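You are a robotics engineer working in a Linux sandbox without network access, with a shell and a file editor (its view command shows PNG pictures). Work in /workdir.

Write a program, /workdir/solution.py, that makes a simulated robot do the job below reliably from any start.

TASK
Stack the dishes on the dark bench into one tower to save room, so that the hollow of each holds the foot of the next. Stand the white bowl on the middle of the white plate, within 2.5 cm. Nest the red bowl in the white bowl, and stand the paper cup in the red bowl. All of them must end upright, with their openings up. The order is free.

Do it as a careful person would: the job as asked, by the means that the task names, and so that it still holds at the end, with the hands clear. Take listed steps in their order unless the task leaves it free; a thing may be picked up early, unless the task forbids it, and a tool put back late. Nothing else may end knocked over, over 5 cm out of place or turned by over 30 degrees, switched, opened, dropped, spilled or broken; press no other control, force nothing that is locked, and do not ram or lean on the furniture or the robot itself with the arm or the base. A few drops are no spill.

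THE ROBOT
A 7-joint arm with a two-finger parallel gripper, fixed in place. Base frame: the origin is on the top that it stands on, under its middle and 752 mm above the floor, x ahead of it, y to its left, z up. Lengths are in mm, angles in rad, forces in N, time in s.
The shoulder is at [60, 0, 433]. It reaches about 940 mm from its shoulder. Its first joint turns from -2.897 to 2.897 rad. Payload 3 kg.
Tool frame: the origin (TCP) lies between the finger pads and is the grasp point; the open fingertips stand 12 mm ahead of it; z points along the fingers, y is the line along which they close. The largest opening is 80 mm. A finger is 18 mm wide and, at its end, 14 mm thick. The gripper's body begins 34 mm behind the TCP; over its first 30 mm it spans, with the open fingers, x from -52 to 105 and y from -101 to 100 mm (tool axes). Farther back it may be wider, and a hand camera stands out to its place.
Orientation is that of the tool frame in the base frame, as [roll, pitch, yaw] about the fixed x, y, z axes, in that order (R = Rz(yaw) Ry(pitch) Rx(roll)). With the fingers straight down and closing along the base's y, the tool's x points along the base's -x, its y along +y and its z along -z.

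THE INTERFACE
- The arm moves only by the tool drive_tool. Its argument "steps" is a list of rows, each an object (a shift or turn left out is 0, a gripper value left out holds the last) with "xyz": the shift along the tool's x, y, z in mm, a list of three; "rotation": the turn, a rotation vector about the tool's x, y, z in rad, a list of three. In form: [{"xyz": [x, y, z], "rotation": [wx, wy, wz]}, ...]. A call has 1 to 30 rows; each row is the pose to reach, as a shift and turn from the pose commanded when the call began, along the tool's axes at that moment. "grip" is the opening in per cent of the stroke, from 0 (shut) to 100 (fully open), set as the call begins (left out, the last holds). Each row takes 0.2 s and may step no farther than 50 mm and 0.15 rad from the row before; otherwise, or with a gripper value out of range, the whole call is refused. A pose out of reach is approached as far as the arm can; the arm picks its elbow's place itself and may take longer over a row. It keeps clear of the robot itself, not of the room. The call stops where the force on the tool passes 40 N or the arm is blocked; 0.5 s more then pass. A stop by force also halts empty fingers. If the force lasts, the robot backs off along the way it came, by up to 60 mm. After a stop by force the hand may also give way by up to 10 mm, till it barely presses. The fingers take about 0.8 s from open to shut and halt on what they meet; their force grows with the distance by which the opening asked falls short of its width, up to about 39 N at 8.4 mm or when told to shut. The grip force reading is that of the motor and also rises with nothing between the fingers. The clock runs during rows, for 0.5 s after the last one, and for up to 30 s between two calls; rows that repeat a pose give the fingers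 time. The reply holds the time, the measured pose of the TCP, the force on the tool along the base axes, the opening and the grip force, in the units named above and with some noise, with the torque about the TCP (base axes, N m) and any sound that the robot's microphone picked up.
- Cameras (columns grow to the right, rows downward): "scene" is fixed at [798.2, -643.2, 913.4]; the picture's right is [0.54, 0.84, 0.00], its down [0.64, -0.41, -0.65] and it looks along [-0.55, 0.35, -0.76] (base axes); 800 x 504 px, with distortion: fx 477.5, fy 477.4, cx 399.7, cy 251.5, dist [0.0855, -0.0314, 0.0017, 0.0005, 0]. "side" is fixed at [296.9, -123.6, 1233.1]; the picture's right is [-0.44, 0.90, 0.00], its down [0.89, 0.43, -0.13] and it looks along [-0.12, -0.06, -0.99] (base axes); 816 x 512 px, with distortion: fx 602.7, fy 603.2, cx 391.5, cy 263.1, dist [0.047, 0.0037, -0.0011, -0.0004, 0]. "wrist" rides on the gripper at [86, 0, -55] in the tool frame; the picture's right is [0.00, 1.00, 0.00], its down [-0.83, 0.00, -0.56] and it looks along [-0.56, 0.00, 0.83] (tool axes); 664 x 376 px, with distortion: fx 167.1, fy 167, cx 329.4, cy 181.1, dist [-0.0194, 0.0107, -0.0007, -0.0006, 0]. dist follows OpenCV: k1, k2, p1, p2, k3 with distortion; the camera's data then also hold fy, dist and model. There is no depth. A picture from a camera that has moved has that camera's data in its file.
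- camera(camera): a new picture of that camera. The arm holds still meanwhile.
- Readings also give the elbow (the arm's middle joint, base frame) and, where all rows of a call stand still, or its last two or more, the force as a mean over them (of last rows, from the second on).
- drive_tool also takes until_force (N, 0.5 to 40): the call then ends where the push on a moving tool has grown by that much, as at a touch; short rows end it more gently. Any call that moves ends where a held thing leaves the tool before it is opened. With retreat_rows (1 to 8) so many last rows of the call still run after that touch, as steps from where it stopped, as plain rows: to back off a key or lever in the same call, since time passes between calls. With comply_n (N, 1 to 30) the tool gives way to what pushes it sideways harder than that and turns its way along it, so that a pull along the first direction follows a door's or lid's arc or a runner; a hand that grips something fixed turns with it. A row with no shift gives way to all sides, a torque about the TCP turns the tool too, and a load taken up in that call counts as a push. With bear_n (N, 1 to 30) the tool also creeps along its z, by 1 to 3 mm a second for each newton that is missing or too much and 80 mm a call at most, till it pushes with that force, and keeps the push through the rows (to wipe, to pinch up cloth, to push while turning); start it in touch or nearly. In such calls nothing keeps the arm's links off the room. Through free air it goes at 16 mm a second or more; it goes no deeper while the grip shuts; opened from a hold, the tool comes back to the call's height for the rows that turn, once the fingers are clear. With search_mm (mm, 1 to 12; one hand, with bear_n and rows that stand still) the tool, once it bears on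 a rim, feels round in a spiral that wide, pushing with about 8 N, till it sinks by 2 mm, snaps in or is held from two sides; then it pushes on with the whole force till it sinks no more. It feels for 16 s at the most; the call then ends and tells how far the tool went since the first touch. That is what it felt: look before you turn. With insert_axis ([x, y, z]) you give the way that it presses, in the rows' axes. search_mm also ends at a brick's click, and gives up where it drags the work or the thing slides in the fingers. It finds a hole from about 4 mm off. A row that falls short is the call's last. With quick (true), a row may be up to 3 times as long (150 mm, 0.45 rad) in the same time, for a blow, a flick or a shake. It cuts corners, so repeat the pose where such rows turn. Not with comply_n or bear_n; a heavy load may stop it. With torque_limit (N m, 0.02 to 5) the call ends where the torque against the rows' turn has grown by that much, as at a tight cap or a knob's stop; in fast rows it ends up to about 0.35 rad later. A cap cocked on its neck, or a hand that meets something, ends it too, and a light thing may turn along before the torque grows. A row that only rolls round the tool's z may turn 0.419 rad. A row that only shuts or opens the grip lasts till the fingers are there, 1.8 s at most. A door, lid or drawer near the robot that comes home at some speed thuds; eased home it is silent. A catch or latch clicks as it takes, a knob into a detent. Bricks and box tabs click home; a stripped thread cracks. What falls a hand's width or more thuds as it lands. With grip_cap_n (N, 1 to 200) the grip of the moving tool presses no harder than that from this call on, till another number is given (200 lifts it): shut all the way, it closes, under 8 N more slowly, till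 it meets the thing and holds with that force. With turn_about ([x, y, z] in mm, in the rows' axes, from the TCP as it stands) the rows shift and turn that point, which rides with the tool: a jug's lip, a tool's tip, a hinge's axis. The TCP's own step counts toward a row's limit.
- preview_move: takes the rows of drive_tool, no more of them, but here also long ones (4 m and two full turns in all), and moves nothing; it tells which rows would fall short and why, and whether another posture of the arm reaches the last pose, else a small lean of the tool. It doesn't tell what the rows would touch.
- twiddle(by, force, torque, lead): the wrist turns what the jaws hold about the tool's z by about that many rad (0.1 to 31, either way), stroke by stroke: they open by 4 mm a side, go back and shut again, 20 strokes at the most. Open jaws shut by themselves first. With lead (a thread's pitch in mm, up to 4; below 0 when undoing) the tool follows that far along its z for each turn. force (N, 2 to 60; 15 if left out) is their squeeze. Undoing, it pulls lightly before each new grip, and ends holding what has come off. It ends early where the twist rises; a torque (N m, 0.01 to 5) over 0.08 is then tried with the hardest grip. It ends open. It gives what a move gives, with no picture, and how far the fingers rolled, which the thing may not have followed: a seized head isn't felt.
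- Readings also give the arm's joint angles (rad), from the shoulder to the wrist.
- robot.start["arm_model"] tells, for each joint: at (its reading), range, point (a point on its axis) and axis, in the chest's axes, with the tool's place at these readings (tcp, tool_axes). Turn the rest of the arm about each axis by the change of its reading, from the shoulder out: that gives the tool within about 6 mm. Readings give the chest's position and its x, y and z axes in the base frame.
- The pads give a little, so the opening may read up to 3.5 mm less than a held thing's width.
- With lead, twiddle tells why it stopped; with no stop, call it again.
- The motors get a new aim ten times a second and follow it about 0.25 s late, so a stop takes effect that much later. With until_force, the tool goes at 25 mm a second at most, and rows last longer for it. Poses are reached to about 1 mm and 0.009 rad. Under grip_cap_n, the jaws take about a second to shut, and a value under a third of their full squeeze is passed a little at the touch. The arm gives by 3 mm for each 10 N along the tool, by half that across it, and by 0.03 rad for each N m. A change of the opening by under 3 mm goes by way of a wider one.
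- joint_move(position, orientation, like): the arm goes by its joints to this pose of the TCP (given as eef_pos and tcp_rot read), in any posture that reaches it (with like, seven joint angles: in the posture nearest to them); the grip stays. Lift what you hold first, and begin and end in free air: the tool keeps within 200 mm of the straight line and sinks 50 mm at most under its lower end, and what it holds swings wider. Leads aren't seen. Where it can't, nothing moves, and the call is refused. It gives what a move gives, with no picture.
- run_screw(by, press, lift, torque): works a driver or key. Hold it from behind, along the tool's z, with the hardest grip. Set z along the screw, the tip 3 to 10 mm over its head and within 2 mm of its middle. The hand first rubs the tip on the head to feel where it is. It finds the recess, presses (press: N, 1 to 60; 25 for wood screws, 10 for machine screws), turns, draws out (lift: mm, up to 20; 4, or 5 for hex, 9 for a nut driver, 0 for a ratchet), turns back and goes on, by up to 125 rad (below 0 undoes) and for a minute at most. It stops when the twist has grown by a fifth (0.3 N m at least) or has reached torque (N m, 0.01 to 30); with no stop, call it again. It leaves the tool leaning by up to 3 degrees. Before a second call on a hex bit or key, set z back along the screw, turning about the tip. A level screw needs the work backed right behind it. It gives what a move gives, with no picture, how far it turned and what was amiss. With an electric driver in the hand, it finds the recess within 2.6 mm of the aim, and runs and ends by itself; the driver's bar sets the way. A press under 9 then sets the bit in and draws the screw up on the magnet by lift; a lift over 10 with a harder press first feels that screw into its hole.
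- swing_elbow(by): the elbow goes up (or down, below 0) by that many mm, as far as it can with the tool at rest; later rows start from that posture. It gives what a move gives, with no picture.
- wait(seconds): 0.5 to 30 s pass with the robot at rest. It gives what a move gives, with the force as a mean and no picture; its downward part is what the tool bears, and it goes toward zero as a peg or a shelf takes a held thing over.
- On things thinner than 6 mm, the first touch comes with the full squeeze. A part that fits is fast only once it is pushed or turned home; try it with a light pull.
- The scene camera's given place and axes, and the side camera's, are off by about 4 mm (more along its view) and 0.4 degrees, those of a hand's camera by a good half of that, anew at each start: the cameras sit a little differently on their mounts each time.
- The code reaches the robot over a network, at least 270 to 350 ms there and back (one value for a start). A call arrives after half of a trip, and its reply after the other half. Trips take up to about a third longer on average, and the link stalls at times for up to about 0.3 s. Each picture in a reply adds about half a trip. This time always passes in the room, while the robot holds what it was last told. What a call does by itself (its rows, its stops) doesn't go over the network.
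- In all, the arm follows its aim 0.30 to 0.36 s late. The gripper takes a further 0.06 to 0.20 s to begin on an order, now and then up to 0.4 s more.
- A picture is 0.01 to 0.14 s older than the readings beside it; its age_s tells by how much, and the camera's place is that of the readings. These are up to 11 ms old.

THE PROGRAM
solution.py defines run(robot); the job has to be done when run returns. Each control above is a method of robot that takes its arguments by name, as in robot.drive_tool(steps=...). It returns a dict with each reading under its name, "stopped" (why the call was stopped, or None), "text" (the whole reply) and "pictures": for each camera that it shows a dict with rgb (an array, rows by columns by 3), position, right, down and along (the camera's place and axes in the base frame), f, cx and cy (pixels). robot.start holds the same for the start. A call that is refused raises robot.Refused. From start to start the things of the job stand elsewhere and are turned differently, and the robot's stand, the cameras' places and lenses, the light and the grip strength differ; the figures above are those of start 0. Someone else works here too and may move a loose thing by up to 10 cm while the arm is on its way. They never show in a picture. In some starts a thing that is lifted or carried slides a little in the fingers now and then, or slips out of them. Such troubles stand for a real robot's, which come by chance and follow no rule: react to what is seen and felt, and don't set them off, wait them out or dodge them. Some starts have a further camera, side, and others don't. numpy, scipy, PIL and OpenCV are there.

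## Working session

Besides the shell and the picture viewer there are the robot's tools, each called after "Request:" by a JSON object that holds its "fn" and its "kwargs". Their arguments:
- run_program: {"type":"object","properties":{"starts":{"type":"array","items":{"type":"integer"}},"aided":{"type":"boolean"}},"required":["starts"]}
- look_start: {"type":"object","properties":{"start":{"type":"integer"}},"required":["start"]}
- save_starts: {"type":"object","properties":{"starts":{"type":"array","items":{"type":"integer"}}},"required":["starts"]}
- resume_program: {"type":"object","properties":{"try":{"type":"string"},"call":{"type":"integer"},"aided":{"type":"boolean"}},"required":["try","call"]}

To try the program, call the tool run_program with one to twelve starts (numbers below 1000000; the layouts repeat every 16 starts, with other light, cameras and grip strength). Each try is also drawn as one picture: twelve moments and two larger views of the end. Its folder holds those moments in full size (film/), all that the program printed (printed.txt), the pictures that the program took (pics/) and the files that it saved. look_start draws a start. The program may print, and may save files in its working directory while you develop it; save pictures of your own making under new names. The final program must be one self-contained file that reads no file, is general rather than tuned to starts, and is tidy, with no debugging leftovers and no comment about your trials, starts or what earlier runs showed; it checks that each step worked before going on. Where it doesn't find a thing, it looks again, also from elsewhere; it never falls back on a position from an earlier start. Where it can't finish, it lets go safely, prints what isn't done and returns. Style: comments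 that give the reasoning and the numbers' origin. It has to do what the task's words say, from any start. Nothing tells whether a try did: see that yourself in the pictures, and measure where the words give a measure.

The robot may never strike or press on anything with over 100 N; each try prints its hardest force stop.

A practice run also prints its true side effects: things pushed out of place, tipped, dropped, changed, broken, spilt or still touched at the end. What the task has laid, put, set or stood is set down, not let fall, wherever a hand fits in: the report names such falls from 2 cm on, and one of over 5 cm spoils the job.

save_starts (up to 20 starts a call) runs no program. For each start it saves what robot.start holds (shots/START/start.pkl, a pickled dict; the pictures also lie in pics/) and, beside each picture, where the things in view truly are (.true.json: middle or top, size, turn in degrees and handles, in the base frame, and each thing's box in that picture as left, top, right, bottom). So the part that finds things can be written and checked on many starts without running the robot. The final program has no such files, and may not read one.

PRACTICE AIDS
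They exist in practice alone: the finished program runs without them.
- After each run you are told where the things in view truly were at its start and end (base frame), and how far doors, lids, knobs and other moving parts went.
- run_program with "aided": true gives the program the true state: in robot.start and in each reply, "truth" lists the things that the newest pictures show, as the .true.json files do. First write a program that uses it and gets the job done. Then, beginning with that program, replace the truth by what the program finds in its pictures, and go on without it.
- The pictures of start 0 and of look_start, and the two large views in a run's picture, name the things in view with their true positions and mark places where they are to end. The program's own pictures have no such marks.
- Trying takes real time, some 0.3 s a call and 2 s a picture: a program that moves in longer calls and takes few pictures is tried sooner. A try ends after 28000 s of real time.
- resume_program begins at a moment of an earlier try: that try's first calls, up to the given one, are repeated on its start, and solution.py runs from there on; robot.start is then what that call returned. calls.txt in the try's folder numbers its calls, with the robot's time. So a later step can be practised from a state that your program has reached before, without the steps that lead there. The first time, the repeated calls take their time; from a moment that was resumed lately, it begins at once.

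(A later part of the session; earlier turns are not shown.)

```bash
cd /workdir; ls; ls dev; cat dev/p_head.py; cat dev/p_vis.py
```

```text
dev
pics
runs
shots
solution.py
start0
a_glob.py
aided.py
common.py
data.py
glob.pkl
logsheet.py
m_scene_0.png
m_scene_1.png
m_scene_2.png
m_scene_3.png
m_side_0.png
m_side_1.png
m_side_2.png
m_side_3.png
m_side_all.png
m_wrist_0.png
m_wrist_1.png
m_wrist_2.png
m_wrist_3.png
m_wrist_all.png
mont.py
p_head.py
p_kin.py
p_vis.py
s.png
sheet.py
summ.sh
t_col.py
t_glob.py
t_prof.py
vis0.py
zoom.png
"""Stack a white bowl, a red bowl and a paper cup on a plate.

Each dish is a known surface of revolution. Its pose is found by fitting its outline to the
edges in a picture: roughly in the fixed cameras, exactly in the wrist camera. All dishes are
wider than the jaws open, so each is pinched at its rim, one finger inside and one outside.
Lengths are in mm, angles in rad, forces in N, and poses in the base frame.
"""
from dataclasses import dataclass, field, replace

import cv2
import numpy as np
from scipy.spatial.transform import Rotation

UP = np.array([0.0, 0.0, 1.0])


def unit(v):
    return v / (np.linalg.norm(v, axis=-1, keepdims=True) + 1e-9)


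def dot(a, b):
    return np.einsum("...i,...i->...", a, b)


def turn(rotvec):
    return Rotation.from_rotvec(rotvec).as_matrix()


def rotvec(matrix):
    return Rotation.from_matrix(matrix).as_rotvec()


def apart(a, b):
    """Distance as seen from above."""
    return np.linalg.norm(a[..., :2] - b[..., :2], axis=-1)


# ---------------------------------------------------------------------------- the dishes

@dataclass(frozen=True)
class Shape:
    wall: tuple          # (radius, height) points of the outer wall, from the foot to the rim
    lip: float           # half the thickness of the rounded rim
    ring: tuple = None   # (radius, height) of the dark crease round the inner floor
    tinted: tuple = None  # the heights between which the outer wall is red or brown

    @property
    def radius(self):
        return self.wall[-1][0]

    @property
    def height(self):
        return self.wall[-1][1]

    def radius_at(self, height):
        radii, heights = np.transpose(self.wall)
        return np.interp(height, heights, radii, left=-1.0)


PLATE, WHITE, RED, CUP = "plate", "white bowl", "red bowl", "paper cup"
TOWER = (PLATE, WHITE, RED, CUP)
BOWL_WALL = ((32, 0), (33, 5), (44, 12), (56, 24), (65.5, 38), (71.5, 53), (75, 68))
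SHAPES = {
    PLATE: Shape(((70, 0), (120, 26)), 2.0),
    WHITE: Shape(BOWL_WALL, 2.0, ring=(31, 11)),
    RED: Shape(BOWL_WALL, 2.0, ring=(31, 11), tinted=(0, 68)),
    CUP: Shape(((30.5, 0), (43.5, 109), (45, 112)), 1.5, tinted=(20, 90)),
}


@dataclass(frozen=True)
class Dish:
    name: str
    foot: np.ndarray                                     # the middle of its underside
    axis: np.ndarray = field(default_factory=UP.copy)    # from the foot to the opening
    match: float = 0.0                                   # 0..1, how well a picture bore it out

    @property
    def shape(self):
        return SHAPES[self.name]

    @property
    def middle(self):
        return self.foot + self.axis * self.shape.height / 2

    @property
    def rim(self):
        return self.foot + self.axis * self.shape.height

    @property
    def tilt(self):
        return np.arccos(np.clip(self.axis[2], -1, 1))

    def moved(self, shift, spin=np.eye(3)):
        """The dish turned about its middle, then shifted."""
        axis = spin @ self.axis
        return replace(self, foot=self.middle + shift - axis * self.shape.height / 2, axis=axis)

    def surface(self, heights, inset=0.0):
        """Points round the wall at these heights, and the level outward direction at each."""
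        across = unit(np.cross(self.axis, [0.6, 0.8, 0.01]))
        out = turn(np.outer(np.arange(24) * np.pi / 12, self.axis)) @ across
        heights = np.asarray(heights, float)[:, None, None]
        points = self.foot + heights * self.axis + (self.shape.radius_at(heights) - inset) * out
        return points, np.broadcast_to(out, points.shape)

    def hides(self, points, eye, margin=0.0):
        """Which lines of sight cross this dish's wall, made wider and higher by the margin."""
        shape = self.shape
        ray = unit(eye - points)
        bound = np.hypot(shape.radius, shape.height / 2) + margin
        along = np.maximum(dot(self.middle - points, ray)[..., None] + np.linspace(-bound, bound, 28), 0)
        local = (points - self.foot)[..., None, :] + along[..., None] * ray[..., None, :]
        height = local @ self.axis
        radius = np.sqrt(np.maximum(dot(local, local) - height ** 2, 0))
        inside = radius < shape.radius_at(height) + margin
        below_rim = (height[..., 1:] + height[..., :-1]) / 2 < shape.height + margin
        return ((inside[..., 1:] != inside[..., :-1]) & below_rim).any(-1)


# ---------------------------------------------------------------------------- seeing

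RIM, NEAR_RIM, WALL, TINTED_WALL, CREASE = range(5)   # the kinds of point on an outline


def outline(shape, feet, axes, eye, count):
    """The lines that a dish shows to an eye, for many poses at once.

    Returns points, their outward normals (square to the line of sight), their kinds, and
    whether the dish itself leaves them in view; all are indexed by pose and point.
    """
    feet, axes = feet[:, None], axes[:, None]
    eye_height = dot(eye - feet, axes)[..., None]
    toward = eye - feet - eye_height * axes
    eye_radius = np.linalg.norm(toward, axis=-1, keepdims=True) + 1e-6
    toward = toward / eye_radius
    sideways = np.cross(axes, toward)

    def grazing(height):
        # A line of sight touches the wall at the angle round the axis that has this cosine;
        # at smaller angles the outside of the wall faces the eye.
        low, high = np.maximum(height - 4, 0), np.minimum(height + 4, shape.height)
        slope = (shape.radius_at(high) - shape.radius_at(low)) / (high - low)
        return (shape.radius_at(height) + slope * (eye_height - height)) / eye_radius, slope

    def circle(radius, height, number):
        angle = (np.arange(number)[:, None] + 0.5) * 2 * np.pi / number
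        out = np.cos(angle) * toward + np.sin(angle) * sideways
        points = feet + height * axes + radius * out
        normals = unit(np.cross(np.cos(angle) * sideways - np.sin(angle) * toward, eye - points))
        return points, normals * np.sign(eye_height - height), (np.cos(angle) > grazing(height)[0])[..., 0]

    points, normals, facing = circle(shape.radius - shape.lip, shape.height - shape.lip, count)
    from_above = eye_height[..., 0] > shape.height
    near = facing & from_above
    parts = [(points + normals * shape.lip * ~near[..., None], normals,
              np.where(near, NEAR_RIM, RIM), facing | from_above)]
    if shape.height < shape.radius / 2:   # of a flat dish only the rim shows
        return parts[0]

    heights = np.linspace(0.12, 0.9, count // 4)[:, None] * shape.height
    cosine, slope = grazing(heights)
    sine = np.sqrt(np.maximum(1 - cosine ** 2, 0))
    low, high = shape.tinted or (0, 0)
    kinds = np.where((low < heights) & (heights < high), TINTED_WALL, WALL).T.repeat(len(feet), 0)
    for side in (-1, 1):
        out = cosine * toward + side * sine * sideways
        parts.append((feet + heights * axes + shape.radius_at(heights) * out, unit(out - slope * axes),
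                      kinds, sine[..., 0] > 0))

    if shape.ring:   # a bowl: its crease shows through the opening, its foot hides under it
        points, normals, facing = circle(*shape.ring, count // 2)
        share = (shape.height - shape.ring[1]) / np.maximum(eye_height - shape.ring[1], 1e-6)
        crossing = points + share * (eye - points) - feet - shape.height * axes
        parts.append((points, normals, np.full(facing.shape, CREASE),
                      dot(crossing, crossing) < (shape.radius - 4 * shape.lip) ** 2))
    else:
        points, normals, facing = circle(shape.wall[0][0], 0.0, count // 2)
        parts.append((points, -normals * np.where(eye_height > 0, -1, 1), np.full(facing.shape, WALL),
                      facing == (eye_height[..., 0] > 0)))
    return tuple(np.concatenate(part, axis=1) for part in zip(*parts))


class View:
    """One picture with its camera, and what is known to stand in its way."""

    def __init__(self, picture, balls, on_hand):
        self.picture, self.balls, self.on_hand = picture, balls, on_hand
        self.eye = np.asarray(picture["position"], float)
        self.axes = np.array([picture[key] for key in ("right", "down", "along")], float)
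        # In logarithms a difference is a contrast, whatever the light; 15 tames the dark grain.
        self.log = np.log(cv2.GaussianBlur(picture["rgb"].astype(np.float32), (0, 0), 0.7) + 15)
        # The robot and the dishes are the brightest things, so they tell what white looks like.
        grey = self.log.mean(-1)
        self.white = np.median(self.log[grey >= np.percentile(grey, 90)], axis=0)

    def project(self, points):
        """Pixel columns and rows of points, and whether they lie in the picture."""
        camera = self.picture
        x, y, z = np.moveaxis(((points - self.eye) @ self.axes.T).astype(np.float32), -1, 0)
        x, y = x / np.maximum(z, 1), y / np.maximum(z, 1)
        rows, columns = camera["rgb"].shape[:2]
        # Far outside the corners the lens formula folds back into the picture.
        seen = (z > 1) & (x * x + y * y < 0.33 * (rows ** 2 + columns ** 2) / camera["f"] ** 2)
        if self.on_hand:   # the gripper's body fills the picture from 40 degrees down
            seen &= y < 0.84
        x, y = x * seen, y * seen
        k1, k2, p1, p2, k3 = map(float, camera.get("dist", np.zeros(5)))
        r2 = x * x + y * y
        gain = 1 + r2 * (k1 + r2 * (k2 + r2 * k3))
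        u = camera["cx"] + camera["f"] * (x * gain + 2 * p1 * x * y + p2 * (r2 + 2 * x * x))
        v = camera["cy"] + camera.get("fy", camera["f"]) * (y * gain + p1 * (r2 + 2 * y * y) + 2 * p2 * x * y)
        seen &= (u > 1) & (u < columns - 2) & (v > 1) & (v < rows - 2)
        return u.astype(np.float32), v.astype(np.float32), seen

    def colours(self, points):
        """Log colours, relative to white, at a table of points, and which are in the picture."""
        u, v, seen = self.project(points)
        return cv2.remap(self.log, u, v, cv2.INTER_LINEAR) - self.white, seen

    def clear(self, points, others):
        """Which points neither the robot nor another dish hides."""
        centres, radii = self.balls[:, :3] - self.eye, self.balls[:, 3]
        distance = np.linalg.norm(points - self.eye, axis=-1, keepdims=True)
        along = unit(points - self.eye) @ centres.T
        hidden = ((dot(centres, centres) - along ** 2 < radii ** 2) & (0 < along) & (along < distance)).any(-1)
        for other in others:
            hidden |= other.hides(points, self.eye, margin=2.5)
        return ~hidden

    def grain(self, points):
        """The length that one pixel covers at these points, but not under 0.5 mm."""
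        return np.maximum((points - self.eye) @ self.axes[2] / self.picture["f"], 0.5)


def redness(colour):
    """Log ratio of red to blue: about 0 for white, over 0.5 for the red glaze and brown sleeve."""
    return colour[..., 0] - colour[..., 2]


def whiteness(colour):
    """1 for a white surface, even in shade; 0 for the dark bench and for strong colours."""
    return np.clip((colour.mean(-1) + 1.25) / 0.4, 0, 1) * np.clip((0.55 - abs(redness(colour))) / 0.2, 0, 1)


def rough_match(view, name, feet, axes, slack):
    """0..1 for each pose: does the picture show that outline, give or take the slack?"""
    scores = []
    for first in range(0, len(feet), 4000):
        chunk = slice(first, first + 4000)
        points, normals, kinds, shown = outline(SHAPES[name], feet[chunk], axes[chunk], view.eye, 24)
        inner, inner_seen = view.colours(points - slack * normals)
        outer, outer_seen = view.colours(points + slack * normals)
        contrast = np.abs(inner - outer).max(-1)
        step = contrast / (contrast + 0.2) * np.where(inner[..., 0] > outer[..., 0], 1.0, 0.6)
        tint = np.clip((redness(inner) - redness(outer)) / 0.4, 0, 1)
        value = np.where(kinds == TINTED_WALL, np.maximum(tint, 0.4 * step), step * whiteness(inner))
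        value = np.where(kinds == CREASE, 0.5 * whiteness(inner) * whiteness(outer), value)
        weight = shown * np.where((kinds == NEAR_RIM) & (name != RED), 0.3, 1.0)
        seen = inner_seen & outer_seen
        # What lies outside the picture counts half against a pose.
        scores.append((value * weight * seen).sum(1) / (weight * (0.5 + 0.5 * seen)).sum(1))
    return np.concatenate(scores)


def find_edges(view, dish, others, reach):
    """Look along the normal of each visible outline point for the line that belongs to it.

    Returns the points, normals and kinds, how far out each line lies, how plain it is (0..1),
    and the share of the outline that is in view.
    """
    points, normals, kinds, shown = (a[0] for a in outline(dish.shape, dish.foot[None], dish.axis[None], view.eye, 72))
    keep = shown & view.project(points)[2] & view.clear(points, others)
    if keep.sum() < 12:
        return None
    points, normals, kinds = points[keep], normals[keep], kinds[keep]
    grain = view.grain(points)[:, None]
    reach = np.maximum(reach, 2.5 * grain)
    steps = int(np.ceil((reach / grain).max() * 2)) + 5
    offsets = np.arange(-steps, steps + 1) * grain / 2
    colour, seen = view.colours(points[:, None] + offsets[..., None] * normals[:, None])
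    grey = colour.mean(-1)
    edge = np.abs(colour[:, 7:-3] - colour[:, 3:-7]).max(-1)
    crease = 3 * (np.minimum(grey[:, 10:], grey[:, :-10]) - grey[:, 5:-5])
    offsets = offsets[:, 5:-5]
    response = np.where(kinds[:, None] == CREASE, crease, edge) * (seen[:, 10:] & seen[:, :-10])
    response = np.maximum(response, 0) * (abs(offsets) <= reach)
    best = (response * np.exp(-(offsets / reach) ** 2)).argmax(1)[:, None]
    strength = np.take_along_axis(response, best, 1)[:, 0]
    return (points, normals, kinds, np.take_along_axis(offsets, best, 1)[:, 0],
            strength ** 2 / (strength ** 2 + 0.07 ** 2), keep.sum() / shown.sum())


def fit(view, dish, others, free, reach=8.0):
    """Pull a dish's outline onto the picture's edges. Unless free, it only slides level."""
    unknowns = 6 if free else 2
    for reach in reach * np.array([1, 0.7, 0.5, 0.35, 0.25]):
        edges = find_edges(view, dish, others, reach)
        if edges is None:
            return replace(dish, match=0.0)
        points, normals, kinds, offsets, plain, _ = edges
        # Inner lines are soft, so they are trusted less than the outline proper.
        sigma = np.hypot(0.6 * view.grain(points), np.where((kinds == NEAR_RIM) | (kinds == CREASE), 1.5, 0.7))
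        # A turn is counted as the shift it causes 50 mm out, so that all unknowns are lengths.
        slopes = np.hstack([normals, np.cross(points - dish.middle, normals) / 50])[:, :unknowns]
        change = np.zeros(6)
        for _ in range(4):
            miss = offsets - slopes @ change[:unknowns]
            weight = plain / (sigma ** 2 + (miss * sigma / np.maximum(sigma, reach / 4)) ** 2)
            change[:unknowns] = np.linalg.solve(slopes.T * weight @ slopes + 0.1 * np.eye(unknowns),
                                                slopes.T * weight @ offsets)
        dish = dish.moved(change[:3], turn(change[3:] / 50))
    return replace(dish, match=outline_match(view, dish, others) * colour_match(view, dish, others))


def outline_match(view, dish, others):
    """The share of the visible outline that lies on an edge."""
    edges = find_edges(view, dish, others, 6.0)
    if edges is None:
        return 0.0
    points, _, kinds, offsets, plain, in_view = edges
    soft = (kinds == NEAR_RIM) | (kinds == CREASE)
    tolerance = np.hypot(view.grain(points), np.where(soft, 2.5, 1.5))
    on_edge = plain * np.exp(-(offsets / tolerance) ** 4)
    return np.average(on_edge, weights=np.where(soft, 0.4, 1.0)) * min(1.0, in_view / 0.4)


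def colour_match(view, dish, others):
    """1 if the dish is white inside and tinted outside just where it should be."""
    shape = dish.shape
    inner, _ = dish.surface(np.linspace(0.5, 0.9, 4) * shape.height, inset=6.0)
    colour, seen = view.colours(inner)
    seen &= view.clear(inner, others) & ~dish.hides(inner, view.eye)
    match, neutral = 1.0, 0.0
    if seen.sum() >= 8:
        match, neutral = min(1.0, 0.1 + whiteness(colour[seen]).mean() / 0.8), np.median(redness(colour[seen]))
    tint=np.nan; nn=0
    if dish.name==CUP:
        outer, out = dish.surface(np.linspace(*shape.tinted, 12)[1:-1])
        colour, seen = view.colours(outer)
        seen &= view.clear(outer, others) & (dot(unit(out-0.12*dish.axis), unit(view.eye - outer)) > 0.12)
        nn=seen.sum()
        if nn>=8: tint = np.percentile(redness(colour[seen]), 80) - neutral
    points, normals, kinds, shown = (a[0] for a in outline(shape, dish.foot[None], dish.axis[None], view.eye, 48))
    keep = shown & view.project(points)[2] & view.clear(points, others)
    rim=keep&(kinds<=NEAR_RIM)
    if dish.name!=CUP and rim.sum()>8:
        colour,seen=view.colours(points[rim,None]+(np.linspace(-2,2,9)*np.maximum(1,view.grain(points[rim]))[:,None])[...,None]*normals[rim,None])
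        lin=np.exp(colour)
        r=(lin[...,0]-lin[...,1]).max(1)
        tint=np.percentile(r,75)-np.median((lin[:,0,0]-lin[:,0,1]))*0
        DEBUG['t2']=np.percentile((colour[...,0]-colour[...,1]).max(1),75)
    sil=keep&(kinds!=NEAR_RIM)&(kinds!=CREASE)
    dark=(view.colours((points[sil]+8*normals[sil])[None])[0].mean(-1)<-0.85).mean() if sil.any() else 0
    DEBUG.update(white=match, tint=tint, n=dark)
    return match
DEBUG={}


def search(view, name, feet, axes, others, free, slack=6.0, tries=5):
    """Fit the most promising of many guessed poses; returns the results, best first."""
    axes = np.broadcast_to(axes, feet.shape)
    rims = feet + axes * SHAPES[name].height
    in_picture = view.project(rims)[2]
    feet, axes, rims = feet[in_picture], axes[in_picture], rims[in_picture]
    if not len(feet):
        return []
    scores = rough_match(view, name, feet, axes, slack)
    found = []
    while len(found) < tries and scores.max() > 0.1:
        best = scores.argmax()
        found.append(fit(view, Dish(name, feet[best], axes[best]), others, free, 1.5 * slack))
        DEBUG.setdefault('all',[]).append((found[-1],scores[best],dict(DEBUG)))
        alike = np.linalg.norm(feet - feet[best], axis=1) + np.linalg.norm(rims - rims[best], axis=1) < 5 * slack
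        scores[alike] = 0
    return sorted(found, key=lambda dish: -dish.match)


def level_grid(centre, span, step):
    """Points at the centre's height, within the span of it."""
    ticks = np.arange(-span, span + 1, step)
    grid = np.stack(np.meshgrid(ticks, ticks, [0.0]), -1).reshape(-1, 3)
    return centre + grid[np.linalg.norm(grid, axis=1) <= span]
```

```bash
cd /workdir; cat dev/p_kin.py; cat dev/aided.py; cat dev/common.py dev/data.py
```

```text
# ---------------------------------------------------------------------------- the arm

class Kinematics:
    """The arm model that the robot supplies, for many postures at once."""

    def __init__(self, start):
        model, chest = start["arm_model"], np.array(start["chest position"])
        self.at, self.range = np.array(model["at"]), np.array(model["range"])
        self.points, self.axes = model["point"] + chest, unit(np.array(model["axis"]))
        self.tcp, self.tool = model["tcp"] + chest, turn(rotvec(np.transpose(model["tool_axes"])))
        self.range[3, 0] = 0.47   # at this angle the elbow is straight

    def forward(self, joints):
        """The tool's place and axes, and each joint's point and axis."""
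        spin, shift = np.tile(np.eye(3), (len(joints), 1, 1)), np.zeros((len(joints), 3))
        points, axes = [], []
        for j in range(7):
            points.append(spin @ self.points[j] + shift)
            axes.append(spin @ self.axes[j])
            step = turn(axes[-1] * (joints[:, [j]] - self.at[j]))
            spin, shift = step @ spin, dot(step, (shift - points[-1])[:, None]) + points[-1]
        return spin @ self.tcp + shift, spin @ self.tool, np.stack(points, 1), np.stack(axes, 1)

    def balls(self, joints, place, axes, opening, from_hand):
        """Rows of (x, y, z, radius) that roughly fill the robot, to tell what it hides."""
        hand = [(0, side * (opening / 2 + y), z, radius) for side in (-1, 1)
                for y, z, radius in ((6, 4, 12), (9, -8, 13), (17, -20, 14), (24, -32, 16))]
        if not from_hand:
            hand += [(0, y, -65, 40) for y in (-70, -25, 25, 70)] + [(85, 0, -55, 25)]
        balls = np.array(hand, float)
        balls[:, :3] = place + balls[:, :3] @ axes.T
        if from_hand:
            return balls
        points = self.forward(joints[None])[2][0]
        chain = [points[0] * [1, 1, 0.3], points[0], points[2], points[3], points[4], points[6] - 107 * axes[:, 2], points[6]]
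        links = np.vstack([np.linspace(a, b, 8) for a, b in zip(chain, chain[1:])])
        return np.vstack([balls, np.column_stack([links, np.full(len(links), 58.0)])])
import numpy as np, pickle, json
from scipy.spatial.transform import Rotation as Rot
import builtins
LOG=open('log.txt','w')
def print(*a): builtins.print(*a,file=LOG,flush=True)
UP=np.array([0,0,1.]); AXIS=np.array([60.,0.])
SH={'white':dict(r=74.5,h=68,gr=70,gd=18,lean=0.3),'red':dict(r=74.5,h=68,gr=71,gd=14,lean=0.3),'cup':dict(r=44.5,h=112,gr=40.5,gd=20,lean=0.13),'plate':dict(r=120,h=26)}
NAMES={'white':'basting bowl','red':'dip bowl','cup':'paper cup','plate':'serving plate'}
def rot(v): return Rot.from_rotvec(v).as_matrix()
class Kin:
    def __init__(s,start):
        m=start['arm_model']; o=np.array(start['chest position'])
        s.at=np.array(m['at']); s.range=np.array(m['range']); s.point=np.array(m['point'])+o; s.axis=np.array(m['axis']); s.axis/=np.linalg.norm(s.axis,axis=1)[:,None]
        s.tcp=np.array(m['tcp'])+o; s.R=Rot.from_matrix(np.array(m['tool_axes']).T).as_matrix(); s.range[3,0]=0.47
    def fk(s,q):
        n=len(q); R=np.tile(np.eye(3),(n,1,1)); t=np.zeros((n,3)); A=[];P=[]
        for j in range(7):
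            a=R@s.axis[j]; p=R@s.point[j]+t; A.append(a);P.append(p)
            Rj=rot(a*(q[:,j]-s.at[j])[:,None]); R=Rj@R; t=np.einsum('nij,nj->ni',Rj,t-p)+p
        return R@s.tcp+t,R@s.R,np.stack(A,1),np.stack(P,1)
    def ik(s,p,R,psi):
        q=np.tile([0,.5,0,2.,0,.6,0],(len(p),1)); q[:,0]=np.arctan2(p[:,1],p[:,0]-60); q[:,6]=-psi
        for _ in range(25):
            t,Rt,A,P=s.fk(q)
            e=np.hstack([(p-t)/300,Rot.from_matrix(R@Rt.transpose(0,2,1)).as_rotvec()])
            J=np.concatenate([np.cross(A,t[:,None]-P)/300,A],2); J[:,2]=0
            dq=(J@np.linalg.solve(J.transpose(0,2,1)@J+1e-3*np.eye(6),e[...,None]))[...,0]
            q+=dq/np.maximum(1,np.abs(dq).max(1)/.4)[:,None]; q[:,3]=np.maximum(q[:,3],.5)
        return q,np.linalg.norm(e,axis=1)*300
    def cost(s,p,R,psi):
        q,miss=s.ik(p,R,psi); m=np.minimum(q-s.range[:,0],s.range[:,1]-q)
        return (np.maximum(0,1-m/.4)**2).sum(1)*3+miss,q
def polar(c): return np.arctan2(c[...,1]-AXIS[1],c[...,0]-AXIS[0])
def grasp_pose(foot,name,side,psi):
    d=SH[name]; foot=np.atleast_2d(foot); h=np.atleast_1d(polar(foot)+psi)
    R0=rot(h[:,None]*UP)@np.diag([-1.,1,-1]); R=R0@rot([-side*d['lean'],0,0])
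    return foot-side*d['gr']*R0[:,:,1]+UP*(d['h']-d['gd']),R
HAND=np.array([[x,y,z] for x in(-32,32) for y in(-101,-50,0,50,101) for z in(-34,-95)]+[[x,y,z] for x in(-52,70,105) for y in(-25,25) for z in (-34,-80)]+[[0,y,12] for y in(-40,40)],float)
def clearance(pts,others):
    x,y,z=pts[...,0],pts[...,1],pts[...,2]
    d=np.sqrt(np.maximum(0,np.abs(x+22.5)-172.5)**2+np.maximum(0,np.abs(y-40)-170)**2+np.maximum(0,z-100)**2)
    d=np.minimum(d,np.hypot(x-60,y)-85)
    for c,r,top in others: d=np.minimum(d,np.hypot(np.maximum(0,np.hypot(x-c[0],y-c[1])-r),np.maximum(0,z-top)))
    return d.min(-1)
PSI=np.arange(-1.8,3.41,0.2)
def stance_cost(kin,foot,name,side,others,rise):
    tot=0
    for dz in(0,rise):
        p,R=grasp_pose(np.tile(foot+UP*dz,(len(PSI),1)),name,side,PSI)
        c,q=kin.cost(p,R,PSI); cl=clearance(p[:,None]+HAND@R.transpose(0,2,1),others)
        tot=tot+c+10*np.maximum(0,1-cl/40)**2
    return tot
class Arm:
    def __init__(s,robot): s.r=robot; s.note(robot.start); s.kin=Kin(robot.start); s.T={}; s.log=[]; s.upd(robot.start)
    def upd(s,r):
        for o in r.get('truth') or []: s.T[o['name']]=o
    def note(s,l,tag=''):
        s.last=l; s.p=np.array(l['eef_pos'],float); s.R=Rot.from_euler('xyz',l['tcp_rot']).as_matrix(); s.q=np.array(l['joint angles'])
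        print(tag,l['clock'],l['eef_pos'],'F',l.get('mean force',l['wrist_force']),'T',l['wrist_torque'],'w',l['width'],l['grasp_force'],np.round(s.q,2).tolist(),(l['stopped'] or '')[:70], [x for x in l['text'].split('\n') if 'sound' in x or 'hear' in x or 'short' in x])
        return l
    def follow(s,P,R,tag='',**kw):
        for k in range(0,len(P),30):
            rows=[{'xyz':(s.R.T@(p-s.p)).tolist(),'rotation':Rot.from_matrix(s.R.T@r).as_rotvec().tolist()} for p,r in zip(P[k:k+30],R[k:k+30])]
            l=s.note(s.r.drive_tool(steps=rows,**kw),tag)
            if l['stopped']: break
        return l
    def line(s,p,R,step=30,tag='',**kw):
        w=Rot.from_matrix(s.R.T@R).as_rotvec(); n=int(max(1,np.ceil(np.linalg.norm(p-s.p)/step),np.ceil(np.linalg.norm(w)/0.1)))
        t=np.arange(1,n+1)[:,None]/n
        return s.follow(s.p+t*(p-s.p),s.R@rot(t*w),tag,**kw)
    def grip(s,g): return s.note(s.r.drive_tool(steps=[{'xyz':[0,0,0]}],grip=g),'grip')
    def pic(s,tag,cams=('wrist',)):
        for c in cams:
            if c not in s.r.start['pictures']: continue
            r=s.r.camera(camera=c); s.upd(r)
            s.log.append(dict(tag=tag,cam=c,pic=r['pictures'][c],truth=dict(s.T),fresh=[o['name'] for o in r['truth']],p=s.p,R=s.R,width=s.last['width']))
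        print('  PIC',tag,{k:(s.T[n]['centre'],s.T[n]['tilt']) for k,n in NAMES.items() if n in s.T})
    def foot(s,name):
        return np.array(s.T[NAMES[name]]['centre'],float)-UP*SH[name]['h']/2
    def psi(s):
        h=np.arctan2(-s.R[1,0],-s.R[0,0])-polar(s.p); return h+2*np.pi*np.round((-s.q[6]-h)/(2*np.pi))
def route(a,b,rmin,n=200):
    t=np.linspace(0,1,n); ta,tb=polar(a),polar(b); ra,rb=np.linalg.norm(a[:2]-AXIS),np.linalg.norm(b[:2]-AXIS)
    if abs(ta-tb)<2.6:
        xy=a[:2]+t[:,None]*(b[:2]-a[:2]); th=polar(xy); r=np.linalg.norm(xy-AXIS,axis=1)
    else: th=ta+t*(tb-ta); r=np.minimum(ra,rb)*0+np.maximum(ra-(abs(th-ta))*300,rb-abs(th-tb)*300)
    r=np.maximum(r,np.minimum(rmin,np.minimum(ra+abs(th-ta)*200,rb+abs(th-tb)*200)))
    xy=AXIS+r[:,None]*np.column_stack([np.cos(th),np.sin(th)])
    return t,xy
def pace(P,R,step,turn):
    d=np.maximum(np.linalg.norm(np.diff(P,axis=0),axis=1)/step,Rot.from_matrix(R[:-1].transpose(0,2,1)@R[1:]).magnitude()/turn)
    s=np.r_[0,np.cumsum(d)]; n=int(np.ceil(s[-1]))+2
    v=np.minimum(1,np.minimum(np.arange(1,n+1),np.arange(n,0,-1))/3); u=np.cumsum(v)/v.sum()*s[-1]
    i=np.interp(u,s,np.arange(len(s))).round().astype(int)
    return P[i],R[i]
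def transit(a,p,R,psi,**kw):
    t,xy=route(a.p,p,350,600); z=a.p[2]+t*(p[2]-a.p[2]); z=np.maximum(z,np.minimum(210,np.minimum(a.p[2]+t*600,p[2]+(1-t)*600)))
    p0=a.psi(); h1=np.arctan2(-R[1,0],-R[0,0])-polar(p); p1=h1+2*np.pi*np.round((psi-h1)/(2*np.pi))
    def lev(R,h): return Rot.from_matrix((rot(h*UP)@np.diag([-1.,1,-1])).T@R).as_rotvec()
    w0=lev(a.R,polar(a.p)+p0); w1=lev(R,polar(p)+p1)
    h=polar(xy)+p0+t*(p1-p0)
    Rs=rot(h[:,None]*UP)@np.diag([-1.,1,-1])@rot(w0+t[:,None]*(w1-w0))
    P,Rs=pace(np.column_stack([xy,z]),Rs,42,0.1)
    return a.follow(P,Rs,'transit',**kw)
def run(robot):
    a=Arm(robot)
    try: job(a)
    finally: pickle.dump(a.log,open('log.pkl','wb'))
def job(a):
    ALL=('wrist','scene','side')
    for name,base,seat in(('white','plate',5),('red','white',25),('cup','red',8)):
      for attempt in range(6):
        if a.T[NAMES[name]]['tilt']>10: print('LOST toppled'); return
        A=a.foot(name); B=a.foot(base)+UP*seat; top=a.foot(base)[2]+SH[base]['h']
        others=lambda ex:[(a.foot(n),SH[n]['r'],a.foot(n)[2]+SH[n]['h']) for n in SH if n not in ex and np.linalg.norm(a.foot(n)[:2]-a.foot(ex[-1])[:2])>30]
        best=None
        for side in(1,-1):
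            ca=stance_cost(a.kin,A,name,side,others([name]),60); cb=stance_cost(a.kin,B,name,side,others([name,base]),top+15-B[2])
            tot=ca[:,None]+cb[None]+0.3*abs(PSI[:,None]-PSI[None])+0.1*abs(PSI[:,None]-a.psi())
            i,j=np.unravel_index(tot.argmin(),tot.shape)
            if best is None or tot[i,j]<best[0]: best=(tot[i,j],side,PSI[i],PSI[j],ca[i],cb[j])
        print('PLAN',name,np.round(best,2)); _,side,pa,pb,_,_=best
        def gp(f,psi): p,R=grasp_pose(f,name,side,psi); return p[0],R[0]
        p,R=gp(A,pa)
        if a.p[2]<200: a.line(np.r_[a.p[:2],200],a.R,tag='up')
        transit(a,p-R[:,2]*110,R,pa,grip=60)
        if abs(a.q[2])>0.4:
            q=a.kin.ik(a.p[None],a.R[None],pa)[0][0]
            try: a.note(a.r.joint_move(position=a.p.tolist(),orientation=a.last['tcp_rot'],like=q.tolist()),'posture')
            except a.r.Refused as e: print('refused',e)
        a.pic(name+' hover',ALL); print('MOVED',a.foot(name)-A) if np.linalg.norm(a.foot(name)-A)>4 else 0
        for k in range(3):
            A=a.foot(name); p,R=gp(A,pa); a.line(p-R[:,2]*50,R,tag='pre'); a.pic(name+' pre')
            if np.linalg.norm(a.foot(name)-A)<4: break
            print('MOVED',a.foot(name)-A); a.line(a.p+UP*40,a.R)
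        a.line(p,R,step=10,tag='down',until_force=5); a.grip(0)
        B=a.foot(base)+UP*seat
        t,xy=route(A,B,260,600); sd=np.r_[0,np.cumsum(np.linalg.norm(np.diff(xy,axis=0),axis=1))]; z=np.full(len(t),max(50.,A[2]+30))
        for c,r,tp in others([name])+[(a.foot(base),SH[base]['r'],top)]:
            z=np.maximum(z,tp+35-np.maximum(0,np.linalg.norm(xy-c[:2],axis=1)-r-SH[name]['r']-40))
        z=np.maximum(z,135-1.5*np.maximum(0,clearance(np.column_stack([xy,0*t])[:,None],[])-SH[name]['r']-15)) if clearance(np.column_stack([xy,0*t])[:,None],[]).min()<SH[name]['r']+15 else z
        F=np.vstack([np.linspace(A,np.r_[A[:2],z[0]],100),np.column_stack([xy,z])])
        P,Rs=grasp_pose(F,name,side,pa+np.r_[np.zeros(100),t]*(pb-pa))
        l=a.follow(*pace(P,Rs,35,0.1),'carry'); a.pic(name+' over',('wrist','scene'))
        if l['stopped'] or a.last['width']<0.5: print('LOST on carry',a.T[NAMES[name]]); a.line(a.p+UP*60,a.R,grip=60); a.pic('lost',ALL); print('LOST',a.T[NAMES[name]]); continue
        B2=a.foot(base)+UP*seat
        if np.linalg.norm(B2-B)>4: print('BASE MOVED',B2-B)
        B=B2; p,R=gp(B,pb); off=gp(a.foot(name),pb)[0]-a.p; print('inhand off',off.round(1))
        p[:2]-=off[:2]
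        a.line(np.r_[p[:2],a.p[2]],R,tag='align'); a.line(p+UP*(15-off[2]),R,step=20,tag='lower')
        a.line(p-UP*15,R,step=4,tag='set',until_force=2 if name=='cup' else 3); print('   set dz',(a.p-p).round(1)); a.pic(name+' set')
        a.grip(30); a.line(a.p-a.R[:,2]*45,a.R,step=15,tag='back'); a.line(a.p+UP*50,a.R,tag='back',grip=60); a.pic(name+' placed',ALL)
        break
import pickle,json,glob,numpy as np,cv2
def load(i): return pickle.load(open(f'/workdir/shots/{i}/start.pkl','rb'))
def truth(i):
    seen={}
    for f in glob.glob(f'/workdir/shots/{i}/pics/*.true.json'):
        for o in json.load(open(f))['things']: seen[o['name']]=o
    return seen
def project(p,P):
    P=np.asarray(P,float)-np.asarray(p['position'])
    z=P@np.asarray(p['along']); x=P@np.asarray(p['right'])/z; y=P@np.asarray(p['down'])/z
    k1,k2,p1,p2,k3=p['dist']; r2=x*x+y*y; g=1+k1*r2+k2*r2*r2+k3*r2**3
    return np.stack([p['cx']+p['f']*(x*g+2*p1*x*y+p2*(r2+2*x*x)),p['cy']+p['fy']*(y*g+p1*(r2+2*y*y)+2*p2*x*y)],-1)
import glob,pickle,numpy as np,sys
sys.path.insert(0,'/workdir/dev')
TN={'white bowl':'basting bowl','red bowl':'dip bowl','paper cup':'paper cup','plate':'serving plate'}
def entries(pat='runs/00[457]_*'):
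    for d in sorted(glob.glob('/workdir/'+pat)):
        if d.endswith('005_start0'): continue
        for e in pickle.load(open(d+'/log.pkl','rb')):
            e['run']=d.split('/')[-1]; yield e
def finger_balls(p,R,w):
    b=[[0,s*(w/2+dy),z,r] for s in(-1,1) for dy,z,r in((6,4,12),(9,-8,13),(17,-20,14),(24,-32,16))]
    b=np.array(b,float); b[:,:3]=p+b[:,:3]@R.T; return b
```

```bash
cd /workdir; cat dev/logsheet.py dev/t_prof.py dev/t_glob.py dev/t_col.py dev/summ.sh; ls runs; ls runs/007_start3; cat runs/007_start3/log.txt | cut -c1-250 | head -80
```

```text
import sys,pickle,cv2,numpy as np
def sheet(items,out,cols=4,sc=0.7):
    ims=[]
    for im,t in items:
        im=cv2.resize(im,(int(664*sc),int(376*sc)),interpolation=cv2.INTER_AREA); cv2.putText(im,t,(3,int(376*sc)-6),0,0.5,(255,0,0),1); ims.append(im)
    while len(ims)%cols: ims.append(np.zeros_like(ims[0]))
    cv2.imwrite(out,np.vstack([np.hstack(ims[i:i+cols]) for i in range(0,len(ims),cols)]))
if __name__=='__main__':
    L=pickle.load(open(sys.argv[1]+'/log.pkl','rb'))
    sheet([(e['pic']['rgb'][:,:,::-1],e['tag']) for e in L if e['cam']=='wrist' and e['tag'].split()[-1] in sys.argv[2].split(',')],'dev/s.png')
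from data import *
exec(open('/workdir/dev/p_head.py').read()+open('/workdir/dev/p_vis.py').read())
from collections import defaultdict
res=defaultdict(list); err=defaultdict(list)
for e in entries():
    if e['cam']!='wrist': continue
    who,stage=(e['tag'].split()+[''])[:2]
    if stage not in('hover','pre','over','placed'): continue
    D={n:Dish(n,np.array(e['truth'][t]['centre'])-UP*SHAPES[n].height/2) for n,t in TN.items()}
    name={'white':WHITE,'red':RED,'cup':CUP}[who]
    v=View(e['pic'],finger_balls(e['p'],e['R'],e['width']),True)
    for n in [name]+([PLATE] if stage in('over','placed') else []):
        others=[d for k,d in D.items() if k!=n]
        d=fit(v,D[n],others,n!=PLATE,5)
        err[n,stage].append(np.r_[d.middle-D[n].middle,np.degrees(d.tilt),d.match])
        if d.match<0.5: print(e["run"],e["tag"],n,d.match)
        if e['truth'][TN[n]]['tilt']>2: continue
        E=find_edges(v,d,others,4)
        if E is None: continue
        P,N,K,O,W,_=E; h=(P-d.foot)@d.axis
        for k,o,w,hh in zip(K,O,W,h):
            if w>0.6: res[n,k,int(hh//8*8) if k in(WALL,TINTED_WALL) else 0].append(o)
for k in [k for k in sorted(res) if k[1] in(0,1,4)]: print(k[0],int(k[1]),k[2],len(res[k]),'%.1f %.1f'%(np.median(res[k]),np.std(res[k])),end=' | ')
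print()
for k in sorted(err): a=np.array(err[k]); print(k,len(a),a.mean(0).round(2),a.std(0).round(2),a[:,4].min().round(2))
from data import *
import common,os,time
exec(open('/workdir/dev/p_head.py').read()+open('/workdir/dev/p_vis.py').read()+open('/workdir/dev/p_kin.py').read())
def one(i):
    s=common.load(i);t=common.truth(i);K=Kinematics(s);out=[]
    R=Rotation.from_euler('xyz',s['tcp_rot']).as_matrix()
    for cam in('scene','side'):
        v=View(s['pictures'][cam],K.balls(np.array(s['joint angles']),np.array(s['eef_pos']),R,80,False),False)
        G=level_grid(np.array([60.,0,0]),1020,8); G=G[G[:,0]>-250]
        for n in TOWER:
            DEBUG.clear(); search(v,n,G,UP,[],False)
            for d,sc,dbg in DEBUG.get('all',[]):
                who=[k for k in TOWER if apart(np.array(t[TN[k]]['centre']),d.foot)<25]
                out.append((i,cam,n,who[0] if who else None,d.foot,d.match,sc,dbg.get('white'),dbg.get('tint'),dbg.get('n'),d.foot[:2]-t[TN[n]]['centre'][:2]))
    return out
if __name__=='__main__':
    from multiprocessing import Pool
    ids=sorted(int(x) for x in os.listdir('/workdir/shots'))
    cv2.setNumThreads(1)
    with Pool(2) as p: out=sum(p.map(one,ids),[])
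    pickle.dump(out,open('glob.pkl','wb'))
from data import *
import common,os
exec(open('/workdir/dev/p_head.py').read()+open('/workdir/dev/p_vis.py').read()+open('/workdir/dev/p_kin.py').read())
from collections import defaultdict
out=pickle.load(open('glob.pkl','rb')); res=defaultdict(list); cache={}
for o in out:
    i,cam,n,who,foot,m=o[:6]
    if m<0.5 or (who and who!=n and 'bowl' in who and 'bowl' in n): continue
    if (i,cam) not in cache:
        s=common.load(i);K=Kinematics(s);R=Rotation.from_euler('xyz',s['tcp_rot']).as_matrix()
        cache={(i,cam):View(s['pictures'][cam],K.balls(np.array(s['joint angles']),np.array(s['eef_pos']),R,80,False),False)}
    DEBUG.clear(); colour_match(cache[i,cam],Dish(n,foot),[])
    res[cam,n,who==n].append((DEBUG['tint'],DEBUG.get('t2',0),DEBUG['n'],DEBUG['white']))
for e in entries():
    if e['cam']!='wrist': continue
    who,stage=(e['tag'].split()+[''])[:2]
    if stage not in('hover','over','placed') or e['run']=='004_start6': continue
    D={n:Dish(n,np.array(e['truth'][t]['centre'])-UP*SHAPES[n].height/2) for n,t in TN.items()}
    name={'white':WHITE,'red':RED,'cup':CUP}[who]
    v=View(e['pic'],finger_balls(e['p'],e['R'],e['width']),True)
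    others=[d for k,d in D.items() if k!=name]; DEBUG.clear(); d=fit(v,D[name],others,True,5)
    res['wrist '+stage,name,True].append((DEBUG['tint'],DEBUG.get('t2',0),DEBUG['n'],DEBUG['white']))
for k in sorted(res):
    a=np.array(res[k]); print(k,len(a),*[f'{nm} {np.nanpercentile(a[:,j],[0,10,50,90,100]).round(2)}'.replace('  ',' ') for j,nm in enumerate(['tint','t2','dark'])],'w %.2f'%a[:,3].min(),'nan',np.isnan(a[:,0]).sum())
for d in "$@"; do echo -n "$(basename $d): "; grep "MOVED\|LOST\|inhand\|set dz\|refused\|^carry\|^grip.* w [0-9.]* [1-4][0-9]" $d/log.txt | sed 's/^\(carry\|grip\).* w \([0-9.]*\) .*/\1\2/; s/inhand off/in/; s/set dz \[.* \(-\?[0-9.]*\) *\]/set \1/; s/.size.*.tilt/tilt/' | tr -s ' ' | tr '\n' ';' ; echo; done
003_start6
004_start10
004_start6
004_start8
005_start0
005_start1
005_start2
005_start3
005_start4
005_start5
005_start6
005_start7
006_start1
007_start0
007_start11
007_start12
007_start13
007_start14
007_start15
007_start18
007_start24
007_start26
007_start4
007_start6
007_start9ls: cannot access 'runs/007_start3': No such file or directory
cat: runs/007_start3/log.txt: No such file or directory
```

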